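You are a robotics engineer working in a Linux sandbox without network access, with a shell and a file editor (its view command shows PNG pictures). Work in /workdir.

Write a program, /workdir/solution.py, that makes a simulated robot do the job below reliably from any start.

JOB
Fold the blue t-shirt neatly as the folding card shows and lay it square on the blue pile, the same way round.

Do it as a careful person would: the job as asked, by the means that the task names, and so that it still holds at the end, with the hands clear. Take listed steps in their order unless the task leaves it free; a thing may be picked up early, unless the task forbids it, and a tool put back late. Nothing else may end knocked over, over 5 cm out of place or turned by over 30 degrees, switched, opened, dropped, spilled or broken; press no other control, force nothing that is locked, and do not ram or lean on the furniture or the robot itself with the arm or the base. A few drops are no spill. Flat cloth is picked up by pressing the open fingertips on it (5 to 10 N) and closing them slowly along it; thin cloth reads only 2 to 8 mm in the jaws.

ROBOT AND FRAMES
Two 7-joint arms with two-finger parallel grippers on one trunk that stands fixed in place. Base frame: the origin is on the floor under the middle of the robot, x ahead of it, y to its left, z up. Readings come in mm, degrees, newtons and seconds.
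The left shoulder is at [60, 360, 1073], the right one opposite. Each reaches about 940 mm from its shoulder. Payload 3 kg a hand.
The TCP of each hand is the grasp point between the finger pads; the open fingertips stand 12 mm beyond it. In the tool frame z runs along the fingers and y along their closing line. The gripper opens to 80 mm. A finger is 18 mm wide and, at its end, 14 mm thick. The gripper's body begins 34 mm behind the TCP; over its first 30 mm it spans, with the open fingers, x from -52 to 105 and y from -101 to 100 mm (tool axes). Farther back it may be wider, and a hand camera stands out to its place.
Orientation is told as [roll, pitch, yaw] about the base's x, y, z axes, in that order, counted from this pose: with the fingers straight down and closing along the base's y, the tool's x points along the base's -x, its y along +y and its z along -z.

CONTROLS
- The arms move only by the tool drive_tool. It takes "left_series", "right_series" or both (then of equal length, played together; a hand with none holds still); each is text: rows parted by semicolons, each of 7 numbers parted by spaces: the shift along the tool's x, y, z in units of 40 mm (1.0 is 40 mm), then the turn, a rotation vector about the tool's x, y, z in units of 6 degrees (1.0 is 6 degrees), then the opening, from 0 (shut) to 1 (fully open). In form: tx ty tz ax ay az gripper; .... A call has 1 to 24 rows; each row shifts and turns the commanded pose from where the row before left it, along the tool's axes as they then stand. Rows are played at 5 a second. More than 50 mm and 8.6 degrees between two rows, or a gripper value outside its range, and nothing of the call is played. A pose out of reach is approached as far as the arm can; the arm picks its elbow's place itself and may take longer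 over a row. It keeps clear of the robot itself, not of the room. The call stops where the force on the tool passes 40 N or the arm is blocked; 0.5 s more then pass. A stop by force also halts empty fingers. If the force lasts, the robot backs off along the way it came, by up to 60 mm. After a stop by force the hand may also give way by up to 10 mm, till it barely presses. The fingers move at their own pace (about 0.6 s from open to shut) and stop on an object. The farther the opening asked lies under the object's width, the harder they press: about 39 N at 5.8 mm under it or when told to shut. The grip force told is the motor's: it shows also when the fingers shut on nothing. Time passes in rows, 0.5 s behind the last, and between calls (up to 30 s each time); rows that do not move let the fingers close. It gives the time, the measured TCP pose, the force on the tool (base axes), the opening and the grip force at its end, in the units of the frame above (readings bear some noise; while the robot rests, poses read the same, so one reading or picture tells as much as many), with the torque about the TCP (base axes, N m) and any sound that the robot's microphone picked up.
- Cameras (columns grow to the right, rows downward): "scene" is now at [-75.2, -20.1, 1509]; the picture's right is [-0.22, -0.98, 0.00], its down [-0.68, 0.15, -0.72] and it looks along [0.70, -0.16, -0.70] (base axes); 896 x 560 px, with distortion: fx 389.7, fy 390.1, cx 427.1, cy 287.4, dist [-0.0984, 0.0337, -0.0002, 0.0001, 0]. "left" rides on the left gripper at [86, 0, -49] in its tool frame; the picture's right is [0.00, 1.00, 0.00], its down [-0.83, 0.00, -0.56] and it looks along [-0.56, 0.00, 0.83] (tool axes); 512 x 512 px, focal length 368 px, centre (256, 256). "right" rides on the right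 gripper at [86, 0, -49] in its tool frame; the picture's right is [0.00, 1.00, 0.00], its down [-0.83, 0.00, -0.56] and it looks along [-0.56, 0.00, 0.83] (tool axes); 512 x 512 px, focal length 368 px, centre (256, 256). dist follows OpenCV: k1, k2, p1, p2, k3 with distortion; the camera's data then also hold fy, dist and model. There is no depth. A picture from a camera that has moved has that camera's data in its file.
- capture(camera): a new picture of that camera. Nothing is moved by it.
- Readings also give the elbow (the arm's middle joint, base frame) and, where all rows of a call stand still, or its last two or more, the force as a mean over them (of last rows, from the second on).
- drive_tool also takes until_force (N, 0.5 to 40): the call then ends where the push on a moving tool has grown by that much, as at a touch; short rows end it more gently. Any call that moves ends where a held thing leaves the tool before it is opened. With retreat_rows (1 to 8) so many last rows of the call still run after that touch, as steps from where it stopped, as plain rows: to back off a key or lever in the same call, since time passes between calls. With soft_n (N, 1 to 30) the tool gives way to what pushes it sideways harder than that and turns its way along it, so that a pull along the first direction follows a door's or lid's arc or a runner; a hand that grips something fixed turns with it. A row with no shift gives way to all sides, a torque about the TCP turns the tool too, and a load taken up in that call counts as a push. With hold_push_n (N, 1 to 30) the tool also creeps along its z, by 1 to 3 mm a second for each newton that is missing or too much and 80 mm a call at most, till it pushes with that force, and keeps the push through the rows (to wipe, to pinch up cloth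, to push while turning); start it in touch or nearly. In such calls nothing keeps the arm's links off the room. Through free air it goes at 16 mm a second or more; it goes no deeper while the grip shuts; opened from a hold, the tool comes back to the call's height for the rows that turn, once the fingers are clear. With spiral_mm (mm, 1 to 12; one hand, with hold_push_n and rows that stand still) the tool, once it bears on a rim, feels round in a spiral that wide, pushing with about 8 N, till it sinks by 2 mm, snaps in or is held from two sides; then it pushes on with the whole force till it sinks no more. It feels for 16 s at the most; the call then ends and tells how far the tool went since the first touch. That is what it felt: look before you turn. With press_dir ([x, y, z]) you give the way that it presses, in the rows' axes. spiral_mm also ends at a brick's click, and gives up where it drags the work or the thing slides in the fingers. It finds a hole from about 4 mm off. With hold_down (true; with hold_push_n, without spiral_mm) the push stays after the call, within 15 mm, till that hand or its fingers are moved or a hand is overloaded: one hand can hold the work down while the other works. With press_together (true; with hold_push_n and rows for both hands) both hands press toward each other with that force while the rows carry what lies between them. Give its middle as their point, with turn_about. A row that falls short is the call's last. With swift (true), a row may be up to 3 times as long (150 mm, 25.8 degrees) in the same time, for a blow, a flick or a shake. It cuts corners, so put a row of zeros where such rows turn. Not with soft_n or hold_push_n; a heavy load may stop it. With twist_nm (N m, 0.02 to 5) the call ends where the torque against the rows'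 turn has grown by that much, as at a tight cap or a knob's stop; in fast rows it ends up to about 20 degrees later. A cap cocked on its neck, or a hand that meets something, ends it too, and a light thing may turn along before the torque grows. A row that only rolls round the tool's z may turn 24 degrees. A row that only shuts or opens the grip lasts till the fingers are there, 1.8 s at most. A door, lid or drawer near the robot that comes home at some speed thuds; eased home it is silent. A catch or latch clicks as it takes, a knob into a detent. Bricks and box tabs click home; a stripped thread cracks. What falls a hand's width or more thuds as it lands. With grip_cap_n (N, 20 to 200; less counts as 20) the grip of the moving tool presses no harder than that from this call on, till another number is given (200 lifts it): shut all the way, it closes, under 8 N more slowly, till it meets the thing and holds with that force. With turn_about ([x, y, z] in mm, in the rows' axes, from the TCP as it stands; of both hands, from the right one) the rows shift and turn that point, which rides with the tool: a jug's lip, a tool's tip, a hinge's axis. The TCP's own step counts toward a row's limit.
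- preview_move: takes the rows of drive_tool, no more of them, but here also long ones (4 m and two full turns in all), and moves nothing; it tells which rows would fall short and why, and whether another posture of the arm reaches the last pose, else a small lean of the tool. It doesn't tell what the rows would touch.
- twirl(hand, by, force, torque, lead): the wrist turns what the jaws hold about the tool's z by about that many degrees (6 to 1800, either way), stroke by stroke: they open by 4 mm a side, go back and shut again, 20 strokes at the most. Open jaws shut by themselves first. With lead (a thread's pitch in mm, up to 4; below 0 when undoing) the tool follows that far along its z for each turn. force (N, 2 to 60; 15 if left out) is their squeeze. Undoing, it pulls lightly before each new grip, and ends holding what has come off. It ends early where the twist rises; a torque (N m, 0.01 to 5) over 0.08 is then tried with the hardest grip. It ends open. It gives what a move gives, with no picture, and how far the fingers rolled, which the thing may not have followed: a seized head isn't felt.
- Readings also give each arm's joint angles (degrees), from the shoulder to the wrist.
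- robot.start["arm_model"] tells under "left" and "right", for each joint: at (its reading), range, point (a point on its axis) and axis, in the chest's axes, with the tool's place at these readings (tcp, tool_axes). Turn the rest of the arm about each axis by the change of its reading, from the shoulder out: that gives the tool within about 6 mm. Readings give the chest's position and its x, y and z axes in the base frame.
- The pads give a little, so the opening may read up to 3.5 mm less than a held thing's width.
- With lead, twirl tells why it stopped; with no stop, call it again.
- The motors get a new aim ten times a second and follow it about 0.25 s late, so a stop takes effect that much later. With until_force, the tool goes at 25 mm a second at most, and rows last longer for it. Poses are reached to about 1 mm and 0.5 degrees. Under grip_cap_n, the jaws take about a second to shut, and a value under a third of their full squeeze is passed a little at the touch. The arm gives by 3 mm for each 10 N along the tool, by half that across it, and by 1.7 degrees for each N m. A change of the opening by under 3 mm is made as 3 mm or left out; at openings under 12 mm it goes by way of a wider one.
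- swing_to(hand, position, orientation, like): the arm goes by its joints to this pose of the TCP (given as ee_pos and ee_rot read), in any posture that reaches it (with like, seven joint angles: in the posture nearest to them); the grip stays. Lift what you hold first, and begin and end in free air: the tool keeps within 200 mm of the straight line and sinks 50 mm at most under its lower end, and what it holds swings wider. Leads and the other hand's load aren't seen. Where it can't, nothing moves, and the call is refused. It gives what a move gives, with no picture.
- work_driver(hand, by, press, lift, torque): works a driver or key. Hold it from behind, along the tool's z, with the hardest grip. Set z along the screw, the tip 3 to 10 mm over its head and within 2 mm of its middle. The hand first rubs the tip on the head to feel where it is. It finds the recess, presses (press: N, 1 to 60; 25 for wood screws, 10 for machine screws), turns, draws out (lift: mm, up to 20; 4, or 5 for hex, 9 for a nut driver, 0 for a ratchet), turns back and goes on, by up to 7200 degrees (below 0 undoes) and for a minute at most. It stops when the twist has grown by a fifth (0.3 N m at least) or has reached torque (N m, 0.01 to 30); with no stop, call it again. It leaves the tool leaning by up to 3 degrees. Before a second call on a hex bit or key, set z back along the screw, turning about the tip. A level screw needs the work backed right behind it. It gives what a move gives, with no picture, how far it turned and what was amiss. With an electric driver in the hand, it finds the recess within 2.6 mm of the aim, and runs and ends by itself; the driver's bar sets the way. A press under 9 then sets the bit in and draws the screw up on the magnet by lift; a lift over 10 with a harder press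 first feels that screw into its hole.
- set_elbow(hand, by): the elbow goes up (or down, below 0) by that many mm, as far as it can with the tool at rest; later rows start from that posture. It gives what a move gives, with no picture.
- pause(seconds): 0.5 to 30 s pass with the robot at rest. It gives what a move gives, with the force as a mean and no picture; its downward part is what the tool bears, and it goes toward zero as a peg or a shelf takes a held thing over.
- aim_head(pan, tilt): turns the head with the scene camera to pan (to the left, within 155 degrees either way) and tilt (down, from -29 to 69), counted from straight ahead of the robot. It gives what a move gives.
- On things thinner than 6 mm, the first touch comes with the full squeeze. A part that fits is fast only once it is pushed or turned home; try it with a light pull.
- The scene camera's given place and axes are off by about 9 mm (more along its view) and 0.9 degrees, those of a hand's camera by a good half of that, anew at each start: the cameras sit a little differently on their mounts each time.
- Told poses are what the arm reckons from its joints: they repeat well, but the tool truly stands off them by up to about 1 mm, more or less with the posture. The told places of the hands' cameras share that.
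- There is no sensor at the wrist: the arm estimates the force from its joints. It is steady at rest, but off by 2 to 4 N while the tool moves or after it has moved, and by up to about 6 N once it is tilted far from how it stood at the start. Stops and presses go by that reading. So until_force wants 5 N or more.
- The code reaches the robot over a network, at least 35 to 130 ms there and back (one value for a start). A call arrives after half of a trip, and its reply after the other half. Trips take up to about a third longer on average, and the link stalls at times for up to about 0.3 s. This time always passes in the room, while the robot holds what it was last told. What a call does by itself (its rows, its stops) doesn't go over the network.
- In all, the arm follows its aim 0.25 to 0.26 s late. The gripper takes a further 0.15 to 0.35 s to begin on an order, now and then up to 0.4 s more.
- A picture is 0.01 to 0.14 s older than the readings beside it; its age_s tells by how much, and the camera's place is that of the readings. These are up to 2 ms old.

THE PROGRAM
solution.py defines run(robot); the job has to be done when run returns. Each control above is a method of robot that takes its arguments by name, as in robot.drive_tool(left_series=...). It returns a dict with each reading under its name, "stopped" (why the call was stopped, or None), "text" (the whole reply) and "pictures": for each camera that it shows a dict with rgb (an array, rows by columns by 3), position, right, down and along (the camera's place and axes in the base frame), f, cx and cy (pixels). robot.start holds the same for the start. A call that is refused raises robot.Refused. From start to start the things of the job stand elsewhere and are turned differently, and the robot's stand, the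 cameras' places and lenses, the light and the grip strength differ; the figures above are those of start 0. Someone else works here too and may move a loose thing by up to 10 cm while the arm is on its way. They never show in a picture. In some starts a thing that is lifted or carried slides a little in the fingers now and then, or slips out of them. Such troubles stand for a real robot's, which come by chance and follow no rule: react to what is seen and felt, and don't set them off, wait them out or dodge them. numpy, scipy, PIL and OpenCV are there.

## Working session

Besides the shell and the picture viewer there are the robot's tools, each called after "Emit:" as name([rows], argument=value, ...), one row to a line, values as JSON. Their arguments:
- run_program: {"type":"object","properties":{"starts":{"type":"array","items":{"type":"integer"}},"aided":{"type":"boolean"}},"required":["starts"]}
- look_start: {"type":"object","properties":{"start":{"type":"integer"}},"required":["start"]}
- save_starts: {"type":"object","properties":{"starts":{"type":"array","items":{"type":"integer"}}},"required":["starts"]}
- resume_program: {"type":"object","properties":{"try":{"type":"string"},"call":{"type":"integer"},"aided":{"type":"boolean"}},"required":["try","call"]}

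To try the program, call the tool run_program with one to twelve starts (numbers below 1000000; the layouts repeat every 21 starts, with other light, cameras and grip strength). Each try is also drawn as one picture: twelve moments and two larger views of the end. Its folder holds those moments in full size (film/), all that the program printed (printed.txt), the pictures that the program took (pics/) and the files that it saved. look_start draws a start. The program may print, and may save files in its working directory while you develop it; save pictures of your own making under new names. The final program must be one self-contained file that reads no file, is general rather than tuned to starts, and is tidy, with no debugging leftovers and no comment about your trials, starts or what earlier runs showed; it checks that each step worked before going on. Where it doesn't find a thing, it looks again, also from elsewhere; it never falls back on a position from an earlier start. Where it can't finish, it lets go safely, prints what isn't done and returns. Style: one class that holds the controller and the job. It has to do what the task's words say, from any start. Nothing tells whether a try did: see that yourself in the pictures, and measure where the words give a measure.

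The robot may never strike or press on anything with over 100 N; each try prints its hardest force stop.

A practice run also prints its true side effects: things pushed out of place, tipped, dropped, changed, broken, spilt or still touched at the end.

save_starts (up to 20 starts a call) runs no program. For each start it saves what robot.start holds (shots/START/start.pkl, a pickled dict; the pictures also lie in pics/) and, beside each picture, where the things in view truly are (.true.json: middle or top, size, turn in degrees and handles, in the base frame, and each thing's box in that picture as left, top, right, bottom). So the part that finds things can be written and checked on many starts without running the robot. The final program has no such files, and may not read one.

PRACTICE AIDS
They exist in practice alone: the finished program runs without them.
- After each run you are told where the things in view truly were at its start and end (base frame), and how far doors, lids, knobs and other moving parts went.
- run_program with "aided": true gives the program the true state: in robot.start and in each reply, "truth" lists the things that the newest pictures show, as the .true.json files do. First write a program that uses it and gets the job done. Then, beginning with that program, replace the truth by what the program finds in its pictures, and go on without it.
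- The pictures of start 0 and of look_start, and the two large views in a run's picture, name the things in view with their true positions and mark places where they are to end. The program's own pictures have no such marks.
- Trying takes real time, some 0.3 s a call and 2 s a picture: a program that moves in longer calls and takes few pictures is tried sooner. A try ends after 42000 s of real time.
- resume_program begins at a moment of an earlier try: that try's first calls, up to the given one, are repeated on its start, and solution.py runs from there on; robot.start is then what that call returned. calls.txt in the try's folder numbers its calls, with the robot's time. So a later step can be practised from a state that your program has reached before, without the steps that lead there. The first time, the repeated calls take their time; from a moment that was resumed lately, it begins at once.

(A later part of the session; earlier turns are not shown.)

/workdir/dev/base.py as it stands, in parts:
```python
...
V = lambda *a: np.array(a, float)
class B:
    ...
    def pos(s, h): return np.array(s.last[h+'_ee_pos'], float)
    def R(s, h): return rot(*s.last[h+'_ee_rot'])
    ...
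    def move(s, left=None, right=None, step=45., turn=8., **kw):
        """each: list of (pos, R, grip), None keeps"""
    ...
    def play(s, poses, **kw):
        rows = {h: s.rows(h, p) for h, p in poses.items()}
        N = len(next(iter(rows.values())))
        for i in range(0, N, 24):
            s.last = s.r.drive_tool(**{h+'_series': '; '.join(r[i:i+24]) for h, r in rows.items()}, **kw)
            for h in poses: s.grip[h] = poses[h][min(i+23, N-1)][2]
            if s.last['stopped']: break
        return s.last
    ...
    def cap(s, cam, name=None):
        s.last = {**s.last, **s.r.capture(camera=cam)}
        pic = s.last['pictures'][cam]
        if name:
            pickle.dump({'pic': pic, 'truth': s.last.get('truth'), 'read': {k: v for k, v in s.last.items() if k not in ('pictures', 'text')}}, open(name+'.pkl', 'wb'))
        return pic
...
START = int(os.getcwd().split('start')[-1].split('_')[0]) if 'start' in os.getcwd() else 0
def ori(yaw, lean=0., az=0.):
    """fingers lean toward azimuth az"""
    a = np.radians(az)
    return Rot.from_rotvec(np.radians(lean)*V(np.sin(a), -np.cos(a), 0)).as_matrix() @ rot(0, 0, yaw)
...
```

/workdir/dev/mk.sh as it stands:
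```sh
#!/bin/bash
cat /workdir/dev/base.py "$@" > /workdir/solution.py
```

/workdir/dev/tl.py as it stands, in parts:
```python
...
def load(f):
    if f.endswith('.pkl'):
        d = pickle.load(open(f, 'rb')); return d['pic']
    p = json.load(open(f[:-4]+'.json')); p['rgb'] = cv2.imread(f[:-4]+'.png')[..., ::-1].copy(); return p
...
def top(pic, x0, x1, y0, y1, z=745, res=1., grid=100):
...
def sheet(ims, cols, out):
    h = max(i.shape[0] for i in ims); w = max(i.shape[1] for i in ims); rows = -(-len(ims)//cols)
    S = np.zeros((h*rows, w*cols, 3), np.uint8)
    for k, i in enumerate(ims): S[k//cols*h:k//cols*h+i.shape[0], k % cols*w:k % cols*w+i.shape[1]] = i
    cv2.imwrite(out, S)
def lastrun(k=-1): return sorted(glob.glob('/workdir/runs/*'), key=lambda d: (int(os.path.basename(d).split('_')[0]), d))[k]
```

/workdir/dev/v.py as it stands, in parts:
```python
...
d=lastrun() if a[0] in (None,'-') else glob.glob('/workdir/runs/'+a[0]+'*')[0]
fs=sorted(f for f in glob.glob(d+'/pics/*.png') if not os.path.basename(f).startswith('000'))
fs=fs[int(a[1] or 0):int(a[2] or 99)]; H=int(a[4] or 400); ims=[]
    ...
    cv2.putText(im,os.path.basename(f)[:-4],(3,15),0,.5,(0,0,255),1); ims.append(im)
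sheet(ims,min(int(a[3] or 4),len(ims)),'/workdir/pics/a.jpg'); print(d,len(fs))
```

Emit:
run_program(starts=[0,21,42,63,84,105,126,147,168,189,210,231], aided=true)

```text
start 0: the program ran to its end; ended at 34 s after 23 calls; force stops 0; side effects: none; picture: runs/008_start0/film.png
truly, at the start (base frame, mm): blue t-shirt middle [755.0, -169.0, 755.0], its own corners (two of the hem, then the upper outer ends) [[814.0, 105.0, 755.0], [786.0, 92.0, 742.0], [859.0, -56.0, 771.0], [624.0, -208.0, 751.0]], the middle of its top edge [786.0, -319.0, 747.0], 32% lying open
truly, at the end (base frame, mm): blue t-shirt middle [730.0, -44.0, 748.0], its own corners (two of the hem, then the upper outer ends) [[665.0, 293.0, 760.0], [832.0, 286.0, 742.0], [843.0, -154.0, 741.0], [781.0, -250.0, 767.0]], the middle of its top edge [740.0, -300.0, 742.0], 59% lying open; folded blue t-shirt middle [767.0, -701.0, 769.0], turned -87.0 degrees; folded blue t-shirt middle [772.0, -706.0, 749.0], turned -89.0 degrees

start 21: the program ran to its end; ended at 34 s after 23 calls; force stops 0; side effects: none; picture: runs/008_start21/film.png
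truly, at the start (base frame, mm): blue t-shirt middle [755.0, -169.0, 755.0], its own corners (two of the hem, then the upper outer ends) [[814.0, 105.0, 755.0], [786.0, 92.0, 742.0], [859.0, -56.0, 771.0], [624.0, -208.0, 751.0]], the middle of its top edge [786.0, -319.0, 747.0], 32% lying open
truly, at the end (base frame, mm): blue t-shirt middle [658.0, 11.0, 756.0], its own corners (two of the hem, then the upper outer ends) [[663.0, 300.0, 762.0], [632.0, 293.0, 750.0], [748.0, 81.0, 741.0], [791.0, -240.0, 748.0]], the middle of its top edge [702.0, -238.0, 742.0], 32% lying open; folded blue t-shirt middle [767.0, -701.0, 769.0], turned -87.0 degrees; folded blue t-shirt middle [772.0, -706.0, 749.0], turned -89.0 degrees

start 42: the program ran to its end; ended at 34 s after 23 calls; force stops 0; side effects: none; picture: runs/008_start42/film.png
truly, at the start (base frame, mm): blue t-shirt middle [755.0, -170.0, 755.0], its own corners (two of the hem, then the upper outer ends) [[814.0, 105.0, 755.0], [786.0, 92.0, 742.0], [859.0, -56.0, 771.0], [624.0, -209.0, 751.0]], the middle of its top edge [786.0, -319.0, 747.0], 32% lying open
truly, at the end (base frame, mm): blue t-shirt middle [734.0, -46.0, 747.0], its own corners (two of the hem, then the upper outer ends) [[656.0, 292.0, 752.0], [871.0, 313.0, 742.0], [827.0, -181.0, 741.0], [766.0, -252.0, 750.0]], the middle of its top edge [750.0, -273.0, 763.0], 61% lying open; folded blue t-shirt middle [767.0, -701.0, 769.0], turned -87.0 degrees; folded blue t-shirt middle [772.0, -706.0, 749.0], turned -89.0 degrees

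start 63: the program ran to its end; ended at 33 s after 23 calls; force stops 0; side effects: none; picture: runs/008_start63/film.png
truly, at the start (base frame, mm): blue t-shirt middle [755.0, -169.0, 755.0], its own corners (two of the hem, then the upper outer ends) [[814.0, 105.0, 755.0], [786.0, 92.0, 742.0], [859.0, -56.0, 771.0], [624.0, -208.0, 751.0]], the middle of its top edge [786.0, -319.0, 747.0], 32% lying open
truly, at the end (base frame, mm): blue t-shirt middle [675.0, 9.0, 754.0], its own corners (two of the hem, then the upper outer ends) [[647.0, 295.0, 759.0], [604.0, 291.0, 749.0], [825.0, 81.0, 742.0], [782.0, -251.0, 753.0]], the middle of its top edge [778.0, -234.0, 742.0], 37% lying open; folded blue t-shirt middle [767.0, -701.0, 769.0], turned -87.0 degrees; folded blue t-shirt middle [772.0, -706.0, 749.0], turned -89.0 degrees

start 84: the program ran to its end; ended at 32 s after 23 calls; force stops 0; side effects: none; picture: runs/008_start84/film.png
truly, at the start (base frame, mm): blue t-shirt middle [755.0, -169.0, 755.0], its own corners (two of the hem, then the upper outer ends) [[814.0, 105.0, 755.0], [786.0, 92.0, 742.0], [859.0, -56.0, 771.0], [624.0, -208.0, 751.0]], the middle of its top edge [786.0, -319.0, 747.0], 32% lying open
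truly, at the end (base frame, mm): blue t-shirt middle [670.0, 17.0, 753.0], its own corners (two of the hem, then the upper outer ends) [[660.0, 306.0, 753.0], [620.0, 294.0, 749.0], [814.0, 98.0, 741.0], [773.0, -258.0, 762.0]], the middle of its top edge [752.0, -225.0, 742.0], 38% lying open; folded blue t-shirt middle [767.0, -701.0, 769.0], turned -87.0 degrees; folded blue t-shirt middle [772.0, -706.0, 749.0], turned -89.0 degrees

start 105: the program ran to its end; ended at 36 s after 23 calls; force stops 0; side effects: none; picture: runs/008_start105/film.png
truly, at the start (base frame, mm): blue t-shirt middle [755.0, -170.0, 755.0], its own corners (two of the hem, then the upper outer ends) [[814.0, 105.0, 755.0], [786.0, 92.0, 742.0], [859.0, -56.0, 771.0], [624.0, -209.0, 751.0]], the middle of its top edge [786.0, -319.0, 747.0], 32% lying open
truly, at the end (base frame, mm): blue t-shirt middle [721.0, -50.0, 750.0], its own corners (two of the hem, then the upper outer ends) [[661.0, 294.0, 760.0], [727.0, 293.0, 742.0], [863.0, -160.0, 741.0], [759.0, -254.0, 762.0]], the middle of its top edge [742.0, -308.0, 743.0], 51% lying open; folded blue t-shirt middle [767.0, -701.0, 769.0], turned -87.0 degrees; folded blue t-shirt middle [772.0, -706.0, 749.0], turned -89.0 degrees

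start 126: the program ran to its end; ended at 33 s after 23 calls; force stops 0; side effects: none; picture: runs/008_start126/film.png
truly, at the start (base frame, mm): blue t-shirt middle [755.0, -170.0, 755.0], its own corners (two of the hem, then the upper outer ends) [[814.0, 105.0, 755.0], [786.0, 92.0, 742.0], [859.0, -56.0, 771.0], [624.0, -209.0, 751.0]], the middle of its top edge [786.0, -319.0, 747.0], 32% lying open
truly, at the end (base frame, mm): blue t-shirt middle [687.0, 7.0, 752.0], its own corners (two of the hem, then the upper outer ends) [[655.0, 297.0, 762.0], [614.0, 292.0, 752.0], [948.0, 65.0, 741.0], [785.0, -248.0, 756.0]], the middle of its top edge [762.0, -249.0, 742.0], 47% lying open; folded blue t-shirt middle [767.0, -701.0, 769.0], turned -87.0 degrees; folded blue t-shirt middle [772.0, -706.0, 749.0], turned -89.0 degrees

start 147: the program ran to its end; ended at 29 s after 23 calls; force stops 0; side effects: none; picture: runs/008_start147/film.png
truly, at the start (base frame, mm): blue t-shirt middle [755.0, -170.0, 755.0], its own corners (two of the hem, then the upper outer ends) [[814.0, 105.0, 755.0], [786.0, 92.0, 742.0], [859.0, -56.0, 771.0], [624.0, -209.0, 751.0]], the middle of its top edge [786.0, -319.0, 747.0], 32% lying open
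truly, at the end (base frame, mm): blue t-shirt middle [680.0, 15.0, 752.0], its own corners (two of the hem, then the upper outer ends) [[667.0, 304.0, 760.0], [639.0, 295.0, 750.0], [914.0, 76.0, 741.0], [765.0, -247.0, 775.0]], the middle of its top edge [741.0, -242.0, 742.0], 44% lying open; folded blue t-shirt middle [767.0, -701.0, 769.0], turned -87.0 degrees; folded blue t-shirt middle [772.0, -706.0, 749.0], turned -89.0 degrees

start 168: the program ran to its end; ended at 32 s after 23 calls; force stops 0; side effects: none; picture: runs/008_start168/film.png
truly, at the start (base frame, mm): blue t-shirt middle [755.0, -169.0, 755.0], its own corners (two of the hem, then the upper outer ends) [[814.0, 105.0, 755.0], [786.0, 92.0, 742.0], [859.0, -56.0, 771.0], [624.0, -208.0, 751.0]], the middle of its top edge [786.0, -319.0, 747.0], 32% lying open
truly, at the end (base frame, mm): blue t-shirt middle [736.0, -56.0, 747.0], its own corners (two of the hem, then the upper outer ends) [[657.0, 294.0, 759.0], [881.0, 284.0, 742.0], [802.0, -176.0, 741.0], [775.0, -254.0, 754.0]], the middle of its top edge [720.0, -333.0, 742.0], 62% lying open; folded blue t-shirt middle [767.0, -701.0, 769.0], turned -87.0 degrees; folded blue t-shirt middle [772.0, -706.0, 749.0], turned -89.0 degrees

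start 189: the program ran to its end; ended at 34 s after 23 calls; force stops 0; side effects: none; picture: runs/008_start189/film.png
truly, at the start (base frame, mm): blue t-shirt middle [755.0, -170.0, 755.0], its own corners (two of the hem, then the upper outer ends) [[814.0, 105.0, 755.0], [786.0, 92.0, 742.0], [859.0, -56.0, 771.0], [624.0, -209.0, 751.0]], the middle of its top edge [786.0, -319.0, 747.0], 32% lying open
truly, at the end (base frame, mm): blue t-shirt middle [685.0, 6.0, 753.0], its own corners (two of the hem, then the upper outer ends) [[653.0, 295.0, 767.0], [620.0, 292.0, 751.0], [951.0, 60.0, 742.0], [782.0, -249.0, 760.0]], the middle of its top edge [768.0, -241.0, 745.0], 46% lying open; folded blue t-shirt middle [767.0, -701.0, 769.0], turned -87.0 degrees; folded blue t-shirt middle [772.0, -706.0, 749.0], turned -89.0 degrees

start 210: the program ran to its end; ended at 34 s after 23 calls; force stops 0; side effects: none; picture: runs/008_start210/film.png
truly, at the start (base frame, mm): blue t-shirt middle [755.0, -170.0, 755.0], its own corners (two of the hem, then the upper outer ends) [[814.0, 105.0, 755.0], [786.0, 92.0, 742.0], [859.0, -56.0, 771.0], [624.0, -209.0, 751.0]], the middle of its top edge [786.0, -319.0, 747.0], 32% lying open
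truly, at the end (base frame, mm): blue t-shirt middle [680.0, 12.0, 752.0], its own corners (two of the hem, then the upper outer ends) [[659.0, 303.0, 753.0], [620.0, 293.0, 752.0], [943.0, 64.0, 743.0], [755.0, -251.0, 766.0]], the middle of its top edge [756.0, -247.0, 742.0], 46% lying open; folded blue t-shirt middle [767.0, -701.0, 769.0], turned -87.0 degrees; folded blue t-shirt middle [772.0, -706.0, 749.0], turned -89.0 degrees

start 231: the program ran to its end; ended at 31 s after 23 calls; force stops 0; side effects: none; picture: runs/008_start231/film.png
truly, at the start (base frame, mm): blue t-shirt middle [755.0, -170.0, 755.0], its own corners (two of the hem, then the upper outer ends) [[814.0, 105.0, 755.0], [786.0, 92.0, 742.0], [859.0, -56.0, 771.0], [624.0, -209.0, 751.0]], the middle of its top edge [786.0, -319.0, 747.0], 32% lying open; folded blue t-shirt middle [767.0, -701.0, 769.0], turned -87.0 degrees; folded blue t-shirt middle [772.0, -706.0, 749.0], turned -89.0 degrees
truly, at the end (base frame, mm): blue t-shirt middle [744.0, -59.0, 746.0], its own corners (two of the hem, then the upper outer ends) [[657.0, 291.0, 760.0], [911.0, 287.0, 742.0], [885.0, -209.0, 741.0], [771.0, -247.0, 757.0]], the middle of its top edge [720.0, -352.0, 742.0], 68% lying open; folded blue t-shirt middle [767.0, -701.0, 769.0], turned -87.0 degrees; folded blue t-shirt middle [772.0, -706.0, 749.0], turned -89.0 degrees
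```

```bash
cd /workdir; cat > dev/g.py <<'EOF'
"""g.py batch picidx[,picidx..] [cols] [height] [top]: one or more pictures from each try of a batch"""
import sys; sys.path.insert(0,'/workdir/dev')
from tl import *
a=sys.argv[1:]+[None]*5
ds=sorted(sum([glob.glob('/workdir/runs/'+b+'*' if '_' not in b else '/workdir/runs/'+b) for b in a[0].split(',')],[]),key=lambda d:(d.split('/')[-1][:3],int(d.split('start')[-1].split('_')[0])))
H=int(a[3] or 300); ims=[]
for d in ds:
    fs=sorted(f for f in glob.glob(d+'/pics/*.png') if not os.path.basename(f).startswith('000'))
    for i in map(int,a[1].split(',')):
        if i>=len(fs) or -i>len(fs): ims.append(np.zeros((9,9,3),np.uint8)); continue
        f=fs[i]; im=cv2.imread(f)
        if a[4]: 
            box=[float(v) for v in a[4].split(',')] if ',' in a[4] else (400,1200,-560,420,748)
            im=top(load(f),*box,res=(box[1]-box[0])/H)
        else:
            im=im[30:480,150:680] if 'scene' in f else im[::-1,::-1]
            im=cv2.resize(im,None,fx=H/im.shape[0],fy=H/im.shape[0],interpolation=cv2.INTER_AREA)
        im=cv2.convertScaleAbs(im,alpha=1.2)
        cv2.putText(im,d.split('start')[-1]+' '+os.path.basename(f)[:-4],(3,H-6),0,.5,(0,255,255),2); ims.append(im)
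sheet(ims,min(int(a[2] or 4),len(ims)),'/workdir/pics/'+os.environ.get('O','a')+'.jpg')
EOF
cat runs/008_start0/log.txt; python3 dev/g.py 008 5,-5 6 280
```

```text
above t3.2 L[806,78,776] w44.1 R[638,-200,775] w44.1 own[[816,105,754],[787,92,742],[859,-56,771],[624,-208,751]] neck[786,-319,747] open0.32 top796 @18:07:00
down t4.4 L[805,78,759] w43.7 R[638,-200,758] w44.1 own[[815,106,753],[787,95,741],[859,-56,771],[622,-211,749]] neck[786,-319,747] open0.32 top796 @18:07:56
shut t12.4 L[806,78,759] w4.6 R[639,-200,755] w4.9 own[[811,102,758],[802,94,741],[860,-56,771],[619,-201,750]] neck[784,-317,747] open0.31 top796 @18:16:55
hang t15.9 L[478,270,1305] w4.2 R[484,-254,1427] w3.0 own[[483,295,1307],[389,255,888],[394,-164,735],[486,-272,1425]] neck[473,-297,1056] open0.18 top1431 @18:19:47
hang2 t18.1 L[478,269,1306] w4.2 R[483,-254,1427] w3.0 own[[484,294,1307],[456,251,876],[512,-161,725],[486,-272,1424]] neck[515,-301,1055] open0.11 top1431 @18:21:17
flung t21.7 L[730,270,980] w4.2 R[730,-250,1068] w3.0 own[[734,295,984],[831,285,742],[851,-153,741],[734,-268,1067]] neck[800,-211,755] open0.33 top1070 @18:23:31
laid t25.4 L[490,270,769] w4.2 R[372,-251,778] w3.0 own[[496,295,766],[832,286,742],[843,-153,741],[374,-269,775]] neck[720,-300,742] open0.81 top785 @18:26:34
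fold t30.4 L[643,270,770] w4.2 R[762,-250,775] w3.0 own[[648,295,766],[832,286,742],[843,-154,741],[763,-268,771]] neck[740,-300,743] open0.59 top785 @18:29:54
end t34.3 L[450,549,1051] w40.3 R[451,-600,1050] w39.9 own[[665,293,760],[832,286,742],[843,-154,741],[781,-250,767]] neck[740,-300,742] open0.59 top779 @18:31:10
```

View /workdir/pics/a.jpg

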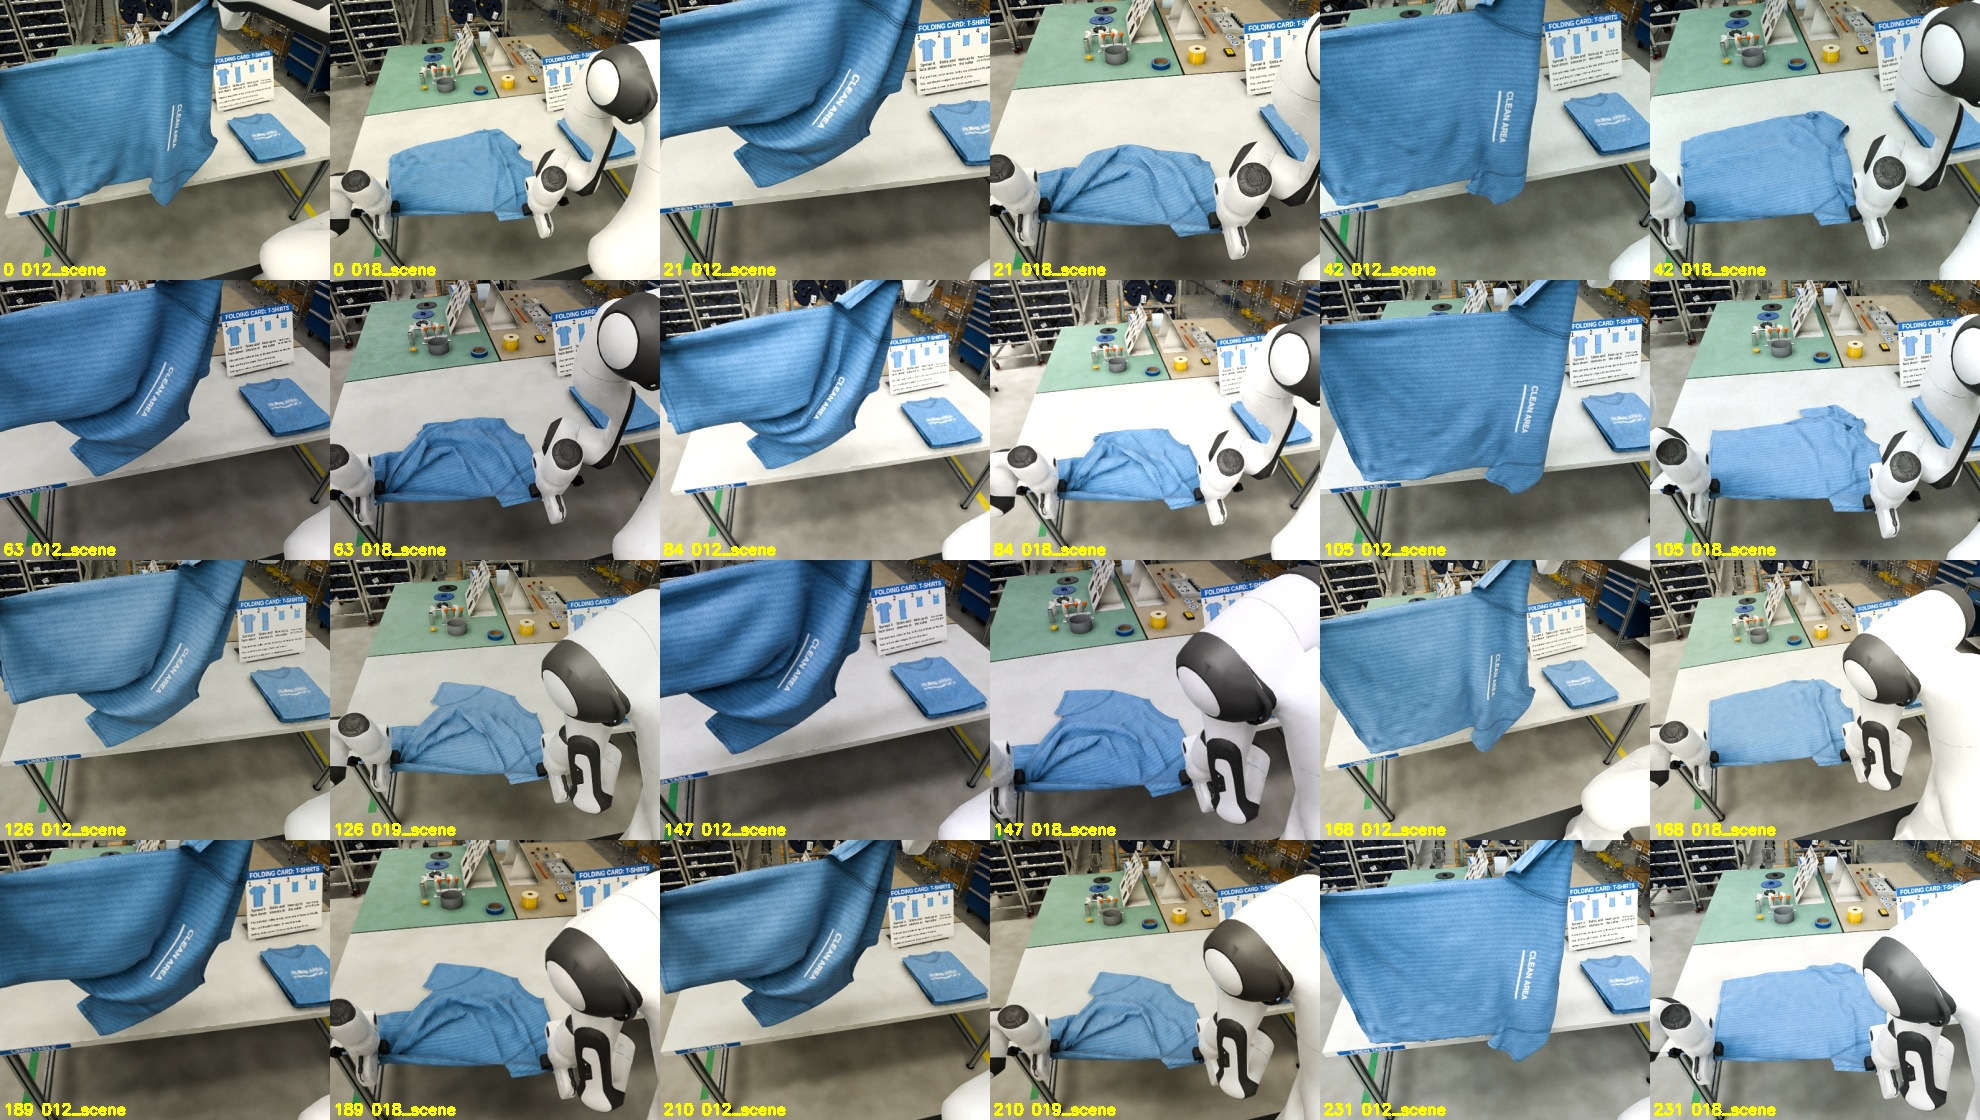

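```bash
cd /workdir
cat runs/008_start231/log.txt runs/008_start231/calls.txt | cut -c1-200; for s in 42 105 168; do grep -h -E "hang2|flung|laid" runs/008_start$s/log.txt; done;  python3 dev/g.py 008_start231,008_start168 5,8,9,13 4 420; O=b python3 dev/g.py 008_start231,008_start168,008_start42 9,13 2 480 330,1050,-520,420,748
```

```text
above t2.7 L[811,80,775] w32.0 R[636,-198,775] w32.0 own[[816,106,754],[786,92,742],[859,-56,771],[624,-209,751]] neck[786,-319,747] open0.32 top796 @18:06:26
down t3.7 L[810,80,765] w32.0 R[636,-198,757] w32.0 own[[816,106,754],[785,95,741],[859,-56,771],[625,-209,743]] neck[786,-319,747] open0.32 top796 @18:07:19
shut t7.3 L[808,81,759] w10.4 R[637,-199,755] w10.1 own[[806,104,751],[794,94,741],[859,-56,771],[628,-202,741]] neck[785,-319,747] open0.31 top796 @18:11:39
hang t11.6 L[484,270,1309] w2.9 R[483,-250,1428] w2.9 own[[491,293,1302],[504,282,847],[536,-198,704],[494,-257,1418]] neck[568,-223,1042] open0.12 top1428 @18:14:45
hang2 t13.9 L[484,270,1309] w2.9 R[483,-250,1428] w2.9 own[[491,293,1302],[499,283,846],[468,-204,703],[494,-257,1418]] neck[545,-251,1038] open0.08 top1428 @18:15:41
flung t18.6 L[804,269,980] w2.9 R[804,-252,1068] w2.9 own[[814,292,976],[926,291,742],[888,-200,741],[817,-258,1063]] neck[920,-195,786] open0.26 top1068 @18:18:44
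laid t21.8 L[490,272,769] w2.9 R[370,-252,779] w2.9 own[[493,294,759],[911,287,742],[885,-209,741],[374,-259,765]] neck[718,-350,742] open0.89 top779 @18:21:14
fold t27.3 L[644,269,770] w2.9 R[763,-250,779] w2.9 own[[643,292,760],[911,287,742],[885,-209,741],[763,-257,763]] neck[720,-352,742] open0.68 top777 @18:24:53
end t30.9 L[450,550,1050] w40.0 R[451,-598,1050] w40.0 own[[657,291,760],[911,287,742],[885,-209,741],[771,-247,757]] neck[720,-352,742] open0.68 top769 @18:26:17
1 2.7 s drive_tool
2 2.7 s capture
3 2.8 s capture
4 3.7 s drive_tool
5 7.3 s drive_tool
6 7.3 s capture
7 7.4 s capture
8 11.6 s drive_tool
9 11.8 s capture
10 13.9 s pause
11 13.9 s capture
12 14.0 s capture
13 14.1 s capture
14 18.6 s drive_tool
15 18.7 s capture
16 21.8 s drive_tool
17 21.9 s capture
18 22.0 s capture
19 22.1 s capture
20 27.3 s drive_tool
21 27.4 s capture
22 30.9 s drive_tool
23 31.0 s capture
hang2 t17.1 L[481,271,1308] w3.5 R[483,-251,1429] w3.1 own[[485,294,1305],[493,285,850],[502,-199,704],[495,-257,1418]] neck[552,-237,1041] open0.09 top1429 @18:18:50
flung t20.9 L[732,271,982] w3.5 R[729,-248,1069] w3.1 own[[735,294,981],[871,313,742],[829,-181,741],[746,-254,1063]] neck[783,-251,745] open0.35 top1069 @18:21:07
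laid t24.1 L[488,270,772] w3.5 R[369,-249,780] w3.1 own[[490,293,765],[871,313,742],[827,-181,741],[374,-254,764]] neck[736,-264,768] open0.79 top780 @18:23:34
hang2 t17.7 L[482,266,1308] w3.2 R[480,-250,1427] w2.4 own[[483,289,1310],[490,284,855],[499,-204,703],[491,-256,1417]] neck[563,-255,1041] open0.09 top1426 @18:18:24
flung t22.0 L[732,270,981] w3.2 R[731,-250,1068] w2.4 own[[732,292,983],[746,295,742],[864,-160,741],[745,-256,1063]] neck[822,-226,775] open0.26 top1068 @18:21:05
laid t25.1 L[490,269,771] w3.0 R[369,-249,780] w2.4 own[[494,292,771],[727,293,742],[863,-160,741],[374,-254,766]] neck[729,-305,743] open0.71 top791 @18:23:38
hang2 t16.8 L[482,272,1308] w3.1 R[482,-255,1426] w3.1 own[[483,293,1303],[493,272,847],[512,-179,715],[491,-265,1417]] neck[514,-292,1044] open0.09 top1427 @18:18:28
flung t21.0 L[806,273,981] w2.9 R[804,-251,1068] w2.9 own[[809,295,979],[949,285,742],[826,-171,741],[817,-260,1064]] neck[874,-256,754] open0.29 top1069 @18:21:15
laid t24.2 L[490,270,770] w2.6 R[370,-250,779] w2.9 own[[487,293,766],[881,284,742],[801,-177,741],[374,-260,767]] neck[715,-331,742] open0.83 top784 @18:23:44
```

View /workdir/pics/a.jpg

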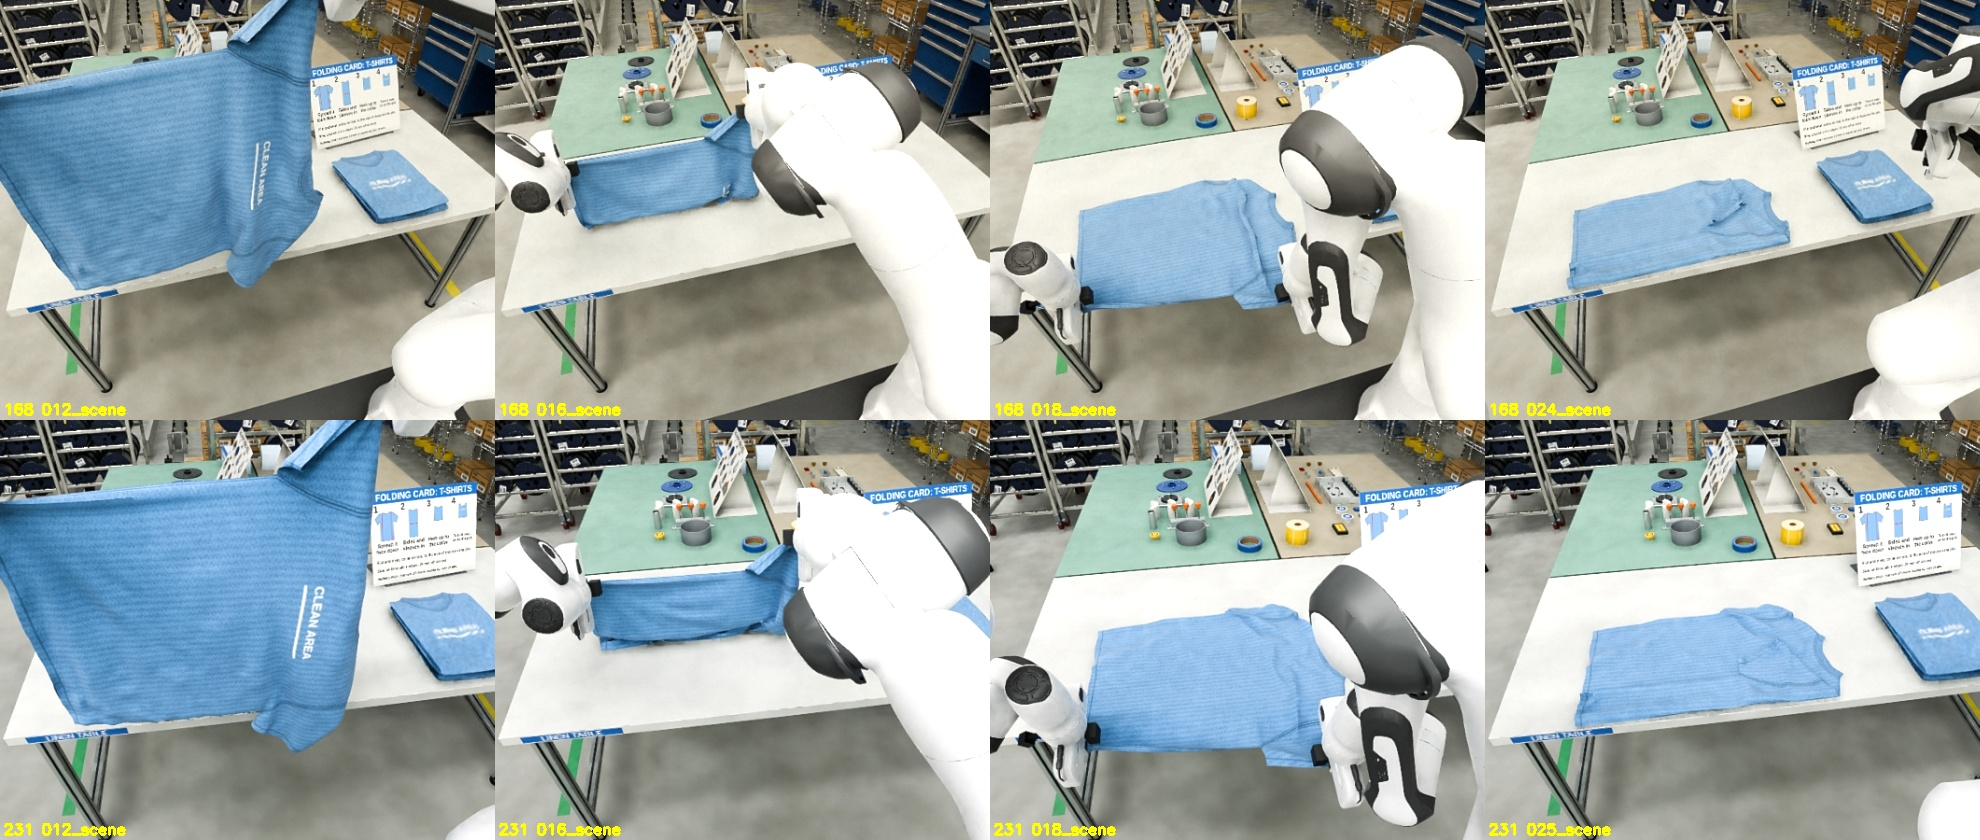

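View /workdir/pics/b.jpg

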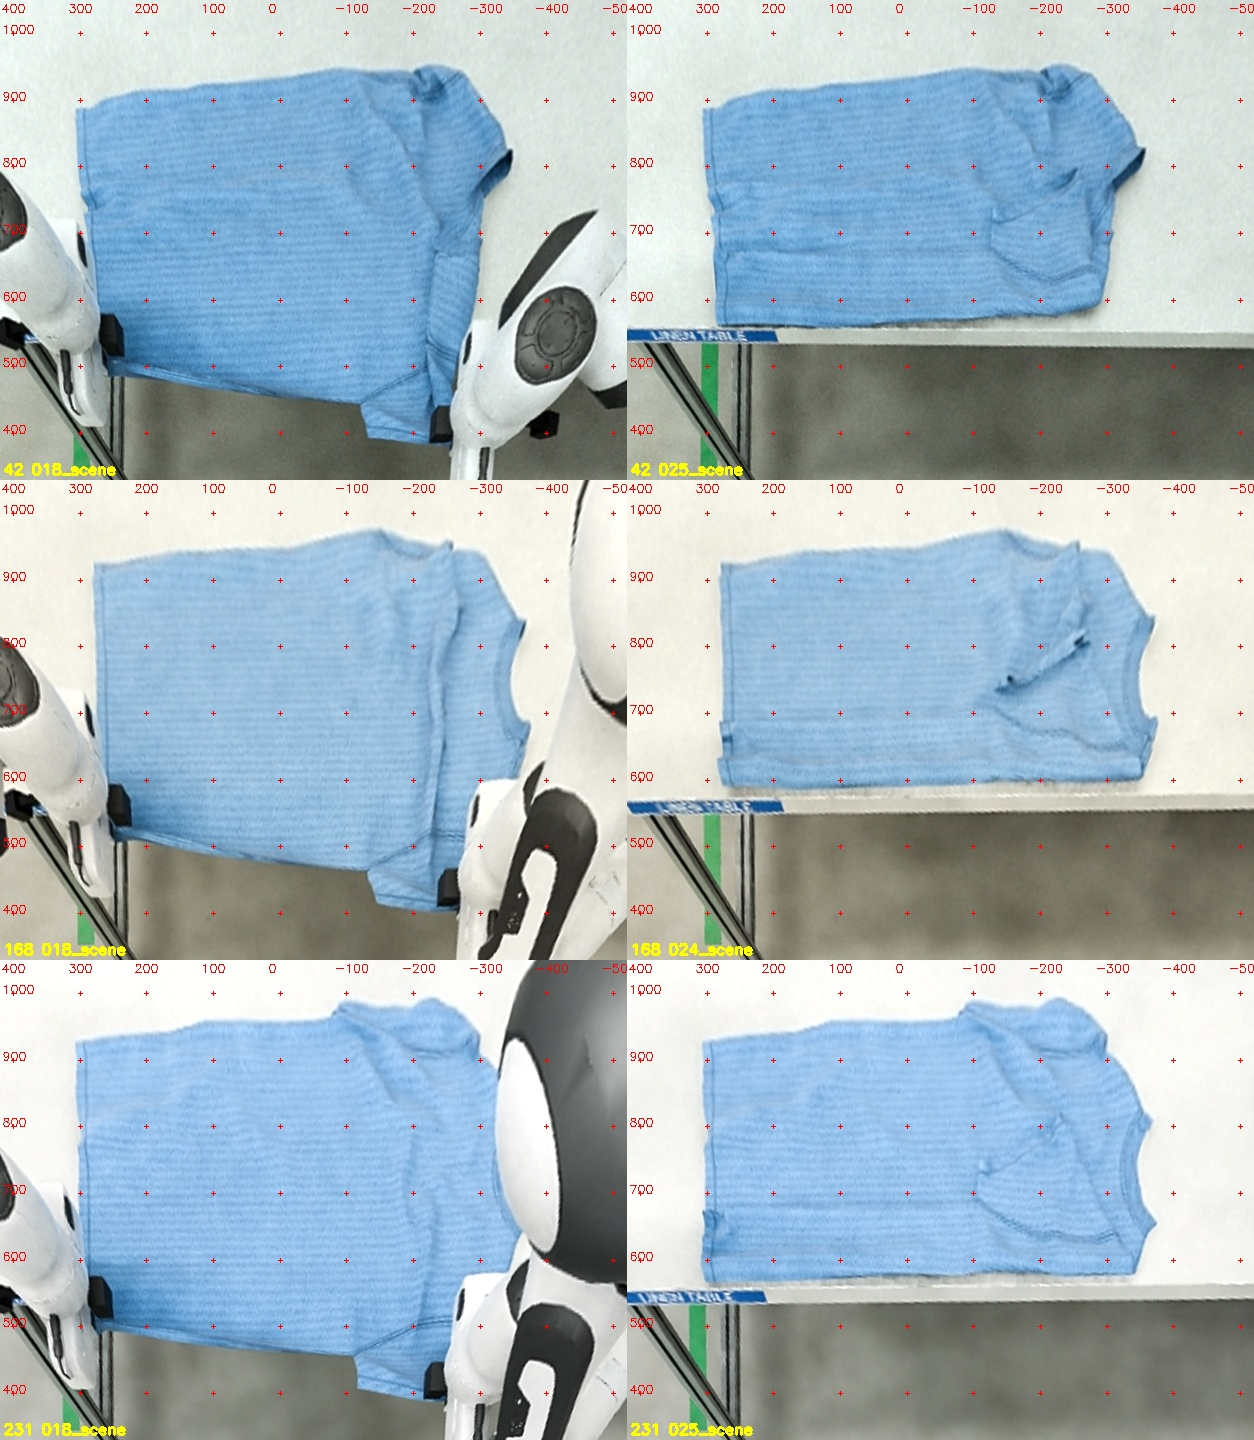

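```bash
cd /workdir
cat > dev/e5.py <<'EOF'
def run(robot):
    b = B(robot); k=START//21
    def S(tag):
        l=b.last; print(tag,'dt%.1f'%(l['time']-S.t),*[str(np.round(l[x]).astype(int).tolist()).replace(' ','') for h in S.h for x in (h+'_ee_pos',h+'_joint angles')],(l['stopped'] or '')[:90]); S.t=l['time']
    S.t=0; S.h=('left','right')
    if k==0:
        for lean,z in ((45,1310),(70,1310),(20,1100)):
            b.move(left=(V(480,270,z),ori(-90,lean)),right=(V(480,-250,z+100),ori(90,lean)),swift=True,step=140,turn=24); S('go')
            b.move(left=(V(780,270,z),),right=(V(780,-250,z+100),),swift=True,step=101); S('3 rows')
            b.move(left=(V(780,270,z-200),),right=(V(780,-250,z-100),),swift=True,step=101); S('2 down')
            b.move(left=(V(480,270,z-200),),right=(V(480,-250,z-100),),step=44); S('7 back')
    if k==1:
        S.h=('right',)
        b.move(left=(V(400,600,1100),),right=(V(700,-700,1160),ori(90,60,-25)),swift=True,step=140,turn=24); S('go')
        for yaw in (90,-90):
          for lean in (60,75,90):
            b.move(right=(V(800,-700,1160),ori(yaw,lean,0 if lean>80 else -20)),swift=True,step=140,turn=24); S('in')
            b.move(right=(V(980,-700,1160),)); S('far %d %d'%(yaw,lean))
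          b.move(right=[(V(600,-700,1160),ori(yaw,0)),(V(600,-700,1160),ori(0,0)),(V(600,-700,1160),ori(-90,0))],swift=True,step=140,turn=24)
    if k==2:
        S.h=('right',)
        b.move(left=(V(400,600,1100),),right=[(V(700,-900,900),ori(0,0),0),(V(680,-890,765),)],swift=True,step=140,turn=24); S('go')
        b.move(right=(V(680,-825,765),),until_force=15,step=8); S('push'); print(b.last['right_force'])
        b.move(right=[(V(680,-890,765),),(V(680,-890,900),)]); b.cap('scene')
    if k==3:
        S.h=('left',)
        b.move(left=[(V(700,330,850),ori(-90),.4),(V(700,330,757),)],swift=True,step=100,turn=24); S('go')
        b.play({'left':[(b.pos('left'),b.R('left'),.4)]},hold_push_n=6); S('press'); print(b.last['left_force'])
        b.play({'left':[(b.pos('left'),b.R('left'),0)]},hold_push_n=6); S('shut'); print(b.last['left_force'],b.last['left_grip_width'])
        b.play({'left':[(b.pos('left'),b.R('left'),.4)]}); S('open')
        b.play({'left':[(b.pos('left'),b.R('left'),g) for g in (.3,.2,.1,0)]}); S('shut4'); print(b.last['left_force'],b.last['left_grip_width'])
        for lean,yaw in ((15,-90),(25,-90),(25,0),(35,0)):
            b.move(left=(V(800,280,790),ori(yaw,lean),.4),swift=True,step=100,turn=24); S('in')
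            b.move(left=(V(960,280,775),)); S('far %d %d'%(lean,yaw))
EOF
dev/mk.sh dev/e5.py
```

```text
(no output)
```

Emit:
run_program(starts=[0,21,42,63])

```text
start 0: the program ran to its end; ended at 25 s after 12 calls; force stops 0; side effects: none; picture: runs/009_start0/film.png
truly, at the start (base frame, mm): blue t-shirt middle [755.0, -169.0, 755.0], its own corners (two of the hem, then the upper outer ends) [[814.0, 105.0, 755.0], [786.0, 92.0, 742.0], [859.0, -56.0, 771.0], [624.0, -208.0, 751.0]], the middle of its top edge [786.0, -319.0, 747.0], 32% lying open
truly, at the end (base frame, mm): blue t-shirt middle [755.0, -169.0, 755.0], its own corners (two of the hem, then the upper outer ends) [[814.0, 105.0, 755.0], [786.0, 92.0, 742.0], [859.0, -56.0, 771.0], [624.0, -208.0, 751.0]], the middle of its top edge [786.0, -319.0, 747.0], 32% lying open
go dt2.5 [480,269,1311] [27,-46,-9,140,-28,45,-59] [480,-250,1409] [13,-40,4,123,-12,54,-70] 
3 rows dt1.3 [778,270,1312] [29,8,-23,91,-3,37,-81] [778,-250,1412] [11,13,-1,69,-9,54,-78] 
2 down dt2.0 [783,272,1108] [29,16,-23,111,0,9,-81] [782,-249,1208] [11,10,-2,103,-15,23,-70] 
7 back dt2.8 [480,269,1110] [34,-40,-26,160,-67,23,-27] [480,-251,1211] [14,-44,1,154,-22,28,-59] 
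go dt1.7 [480,271,1309] [30,-51,-17,150,-74,23,-23] [480,-250,1409] [8,-48,5,140,-28,21,-56] 
3 rows dt1.4 [778,270,1312] [32,7,-30,104,-40,0,-46] [778,-248,1412] [0,6,8,92,-31,15,-58] 
2 down dt3.3 [784,270,1109] [60,43,-72,114,-33,-33,-23] [781,-251,1209] [9,12,-7,98,-107,2,19] 
7 back dt1.3 [712,270,1111] [66,22,-62,133,-1,-33,-69] [695,-250,1208] [10,-2,-5,115,-120,5,31] 
go dt3.1 [480,270,1100] [141,47,-132,149,42,52,-109] [482,-250,1201] [39,-36,-18,137,-21,60,-60] 
3 rows dt2.0 [781,271,1100] [58,37,-64,91,39,55,-104] [781,-250,1199] [34,22,-31,79,10,62,-87] 
2 down dt1.8 [780,269,900] [50,49,-49,98,54,36,-113] [778,-250,1002] [33,29,-27,99,15,36,-90] 
7 back dt2.2 [480,271,900] [117,16,-92,158,55,8,-116] [480,-250,999] [41,-22,-29,157,-34,27,-49]

start 21: the program ran to its end; ended at 34 s after 15 calls; force stops 0; side effects: none; picture: runs/009_start21/film.png
truly, at the start (base frame, mm): blue t-shirt middle [755.0, -169.0, 755.0], its own corners (two of the hem, then the upper outer ends) [[814.0, 105.0, 755.0], [786.0, 92.0, 742.0], [859.0, -56.0, 771.0], [624.0, -208.0, 751.0]], the middle of its top edge [786.0, -319.0, 747.0], 32% lying open
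truly, at the end (base frame, mm): blue t-shirt middle [755.0, -169.0, 755.0], its own corners (two of the hem, then the upper outer ends) [[814.0, 105.0, 755.0], [786.0, 92.0, 742.0], [859.0, -56.0, 771.0], [624.0, -208.0, 751.0]], the middle of its top edge [786.0, -319.0, 747.0], 32% lying open; folded blue t-shirt middle [767.0, -701.0, 769.0], turned -87.0 degrees; folded blue t-shirt middle [772.0, -706.0, 749.0], turned -89.0 degrees
go dt2.0 [700,-700,1160] [-50,14,18,114,-34,-7,-89] 
in dt0.8 [800,-699,1162] [-48,31,25,91,-32,1,-92] 
far 90 60 dt2.1 [929,-701,1159] [-26,67,15,27,-16,27,-108] 
in dt2.5 [800,-700,1160] [-24,33,-8,92,-30,-24,-80] 
far 90 75 dt2.5 [935,-700,1159] [-28,70,17,31,-26,6,-100] 
in dt2.1 [800,-700,1160] [-70,63,59,81,-67,-23,-79] 
far 90 90 dt1.9 [935,-699,1160] [-34,90,107,24,-45,13,-150] 
in dt5.5 [800,-698,1164] [-44,29,21,92,-18,0,76] 
far -90 60 dt1.5 [928,-699,1160] [-27,64,15,31,-15,25,72] 
in dt2.5 [800,-700,1158] [-27,33,-4,93,-28,-24,96] 
far -90 75 dt2.2 [936,-701,1159] [-23,69,5,31,-2,6,67] 
in dt1.9 [801,-696,1162] [-77,70,76,93,-33,-17,54] 
far -90 90 dt2.5 [934,-703,1160] [-39,86,91,31,-25,8,27]

start 42: the program ran to its end; ended at 11 s after 4 calls; force stops 0; side effects: gown pile is still touched; picture: runs/009_start42/film.png
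truly, at the start (base frame, mm): blue t-shirt middle [755.0, -170.0, 755.0], its own corners (two of the hem, then the upper outer ends) [[814.0, 105.0, 755.0], [786.0, 92.0, 742.0], [859.0, -56.0, 771.0], [624.0, -209.0, 751.0]], the middle of its top edge [786.0, -319.0, 747.0], 32% lying open
truly, at the end (base frame, mm): blue t-shirt middle [755.0, -170.0, 755.0], its own corners (two of the hem, then the upper outer ends) [[814.0, 105.0, 755.0], [786.0, 92.0, 742.0], [859.0, -56.0, 771.0], [624.0, -209.0, 751.0]], the middle of its top edge [786.0, -319.0, 747.0], 32% lying open; folded blue t-shirt middle [771.0, -728.0, 749.0], turned -87.0 degrees; folded blue t-shirt middle [766.0, -727.0, 767.0], turned -84.0 degrees
go dt3.2 [690,-863,909] [-37,72,-7,26,7,82,-40] 
push dt6.2 [681,-832,789] [-35,66,-4,56,4,58,-39] stopped in row 18 (right hand): the force on the tool changed by as much as was asked; the
[-0.8, -0.4, 5.2]

start 63: the program ran to its end; ended at 22 s after 13 calls; force stops 0; side effects: none; picture: runs/009_start63/film.png
truly, at the start (base frame, mm): blue t-shirt middle [755.0, -169.0, 755.0], its own corners (two of the hem, then the upper outer ends) [[814.0, 105.0, 755.0], [786.0, 92.0, 742.0], [859.0, -56.0, 771.0], [624.0, -208.0, 751.0]], the middle of its top edge [786.0, -319.0, 747.0], 32% lying open
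truly, at the end (base frame, mm): blue t-shirt middle [755.0, -169.0, 755.0], its own corners (two of the hem, then the upper outer ends) [[814.0, 105.0, 755.0], [786.0, 92.0, 742.0], [859.0, -56.0, 771.0], [624.0, -208.0, 751.0]], the middle of its top edge [786.0, -319.0, 747.0], 32% lying open
go dt1.9 [701,331,760] [4,44,-2,104,3,32,-89] 
press dt0.7 [699,330,754] [5,44,-2,104,3,32,-89] 
[0.5, -0.3, -0.9]
shut dt1.2 [699,330,753] [5,44,-2,104,3,32,-89] 
[0.5, -1.1, 1.4] 0.0
open dt1.1 [700,330,753] [5,44,-2,104,3,32,-89] 
shut4 dt1.6 [699,330,753] [5,44,-2,104,3,32,-89] 
[1.5, -1.4, 2.6] 0.0
in dt0.9 [800,281,789] [9,51,-3,89,1,26,-83] 
far 15 -90 dt1.4 [904,280,781] [6,83,-2,30,0,52,-84] 
in dt1.7 [800,281,790] [10,50,-4,96,-2,8,-80] 
far 25 -90 dt1.9 [928,279,777] [6,87,-1,27,-2,41,-83] 
in dt2.0 [800,281,790] [23,52,-16,95,31,12,-14] 
far 25 0 dt2.3 [928,278,778] [11,89,-19,24,19,43,3] 
in dt2.9 [800,278,790] [17,52,-7,98,34,-5,-20] 
far 35 0 dt2.5 [944,281,777] [11,91,-20,25,22,30,2]
```

```bash
cd /workdir; cat runs/009_start21/printed.txt | head -8
```

```text
go dt2.0 [700,-700,1160] [-50,14,18,114,-34,-7,-89] 
in dt0.8 [800,-699,1162] [-48,31,25,91,-32,1,-92] 
far 90 60 dt2.1 [929,-701,1159] [-26,67,15,27,-16,27,-108] 
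in dt2.5 [800,-700,1160] [-24,33,-8,92,-30,-24,-80] 
far 90 75 dt2.5 [935,-700,1159] [-28,70,17,31,-26,6,-100] 
in dt2.1 [800,-700,1160] [-70,63,59,81,-67,-23,-79] 
far 90 90 dt1.9 [935,-699,1160] [-34,90,107,24,-45,13,-150] 
in dt5.5 [800,-698,1164] [-44,29,21,92,-18,0,76] 
```

```bash
cd /workdir
cd dev; python3 - <<'EOF'
from tl import *
ims=[]
for i in range(0,12):
    d=pickle.load(open(f'../shots/{i}/start.pkl','rb'))
    for h in ('left','right'):
        im=d['pictures'][h]['rgb'][330:,:,::-1].copy(); im=cv2.convertScaleAbs(im,alpha=1.6)
        cv2.line(im,(0,372-330),(511,372-330),(0,0,255)); ims.append(im)
sheet(ims,4,'../pics/a.jpg')
EOF
```

```text
(no output)
```

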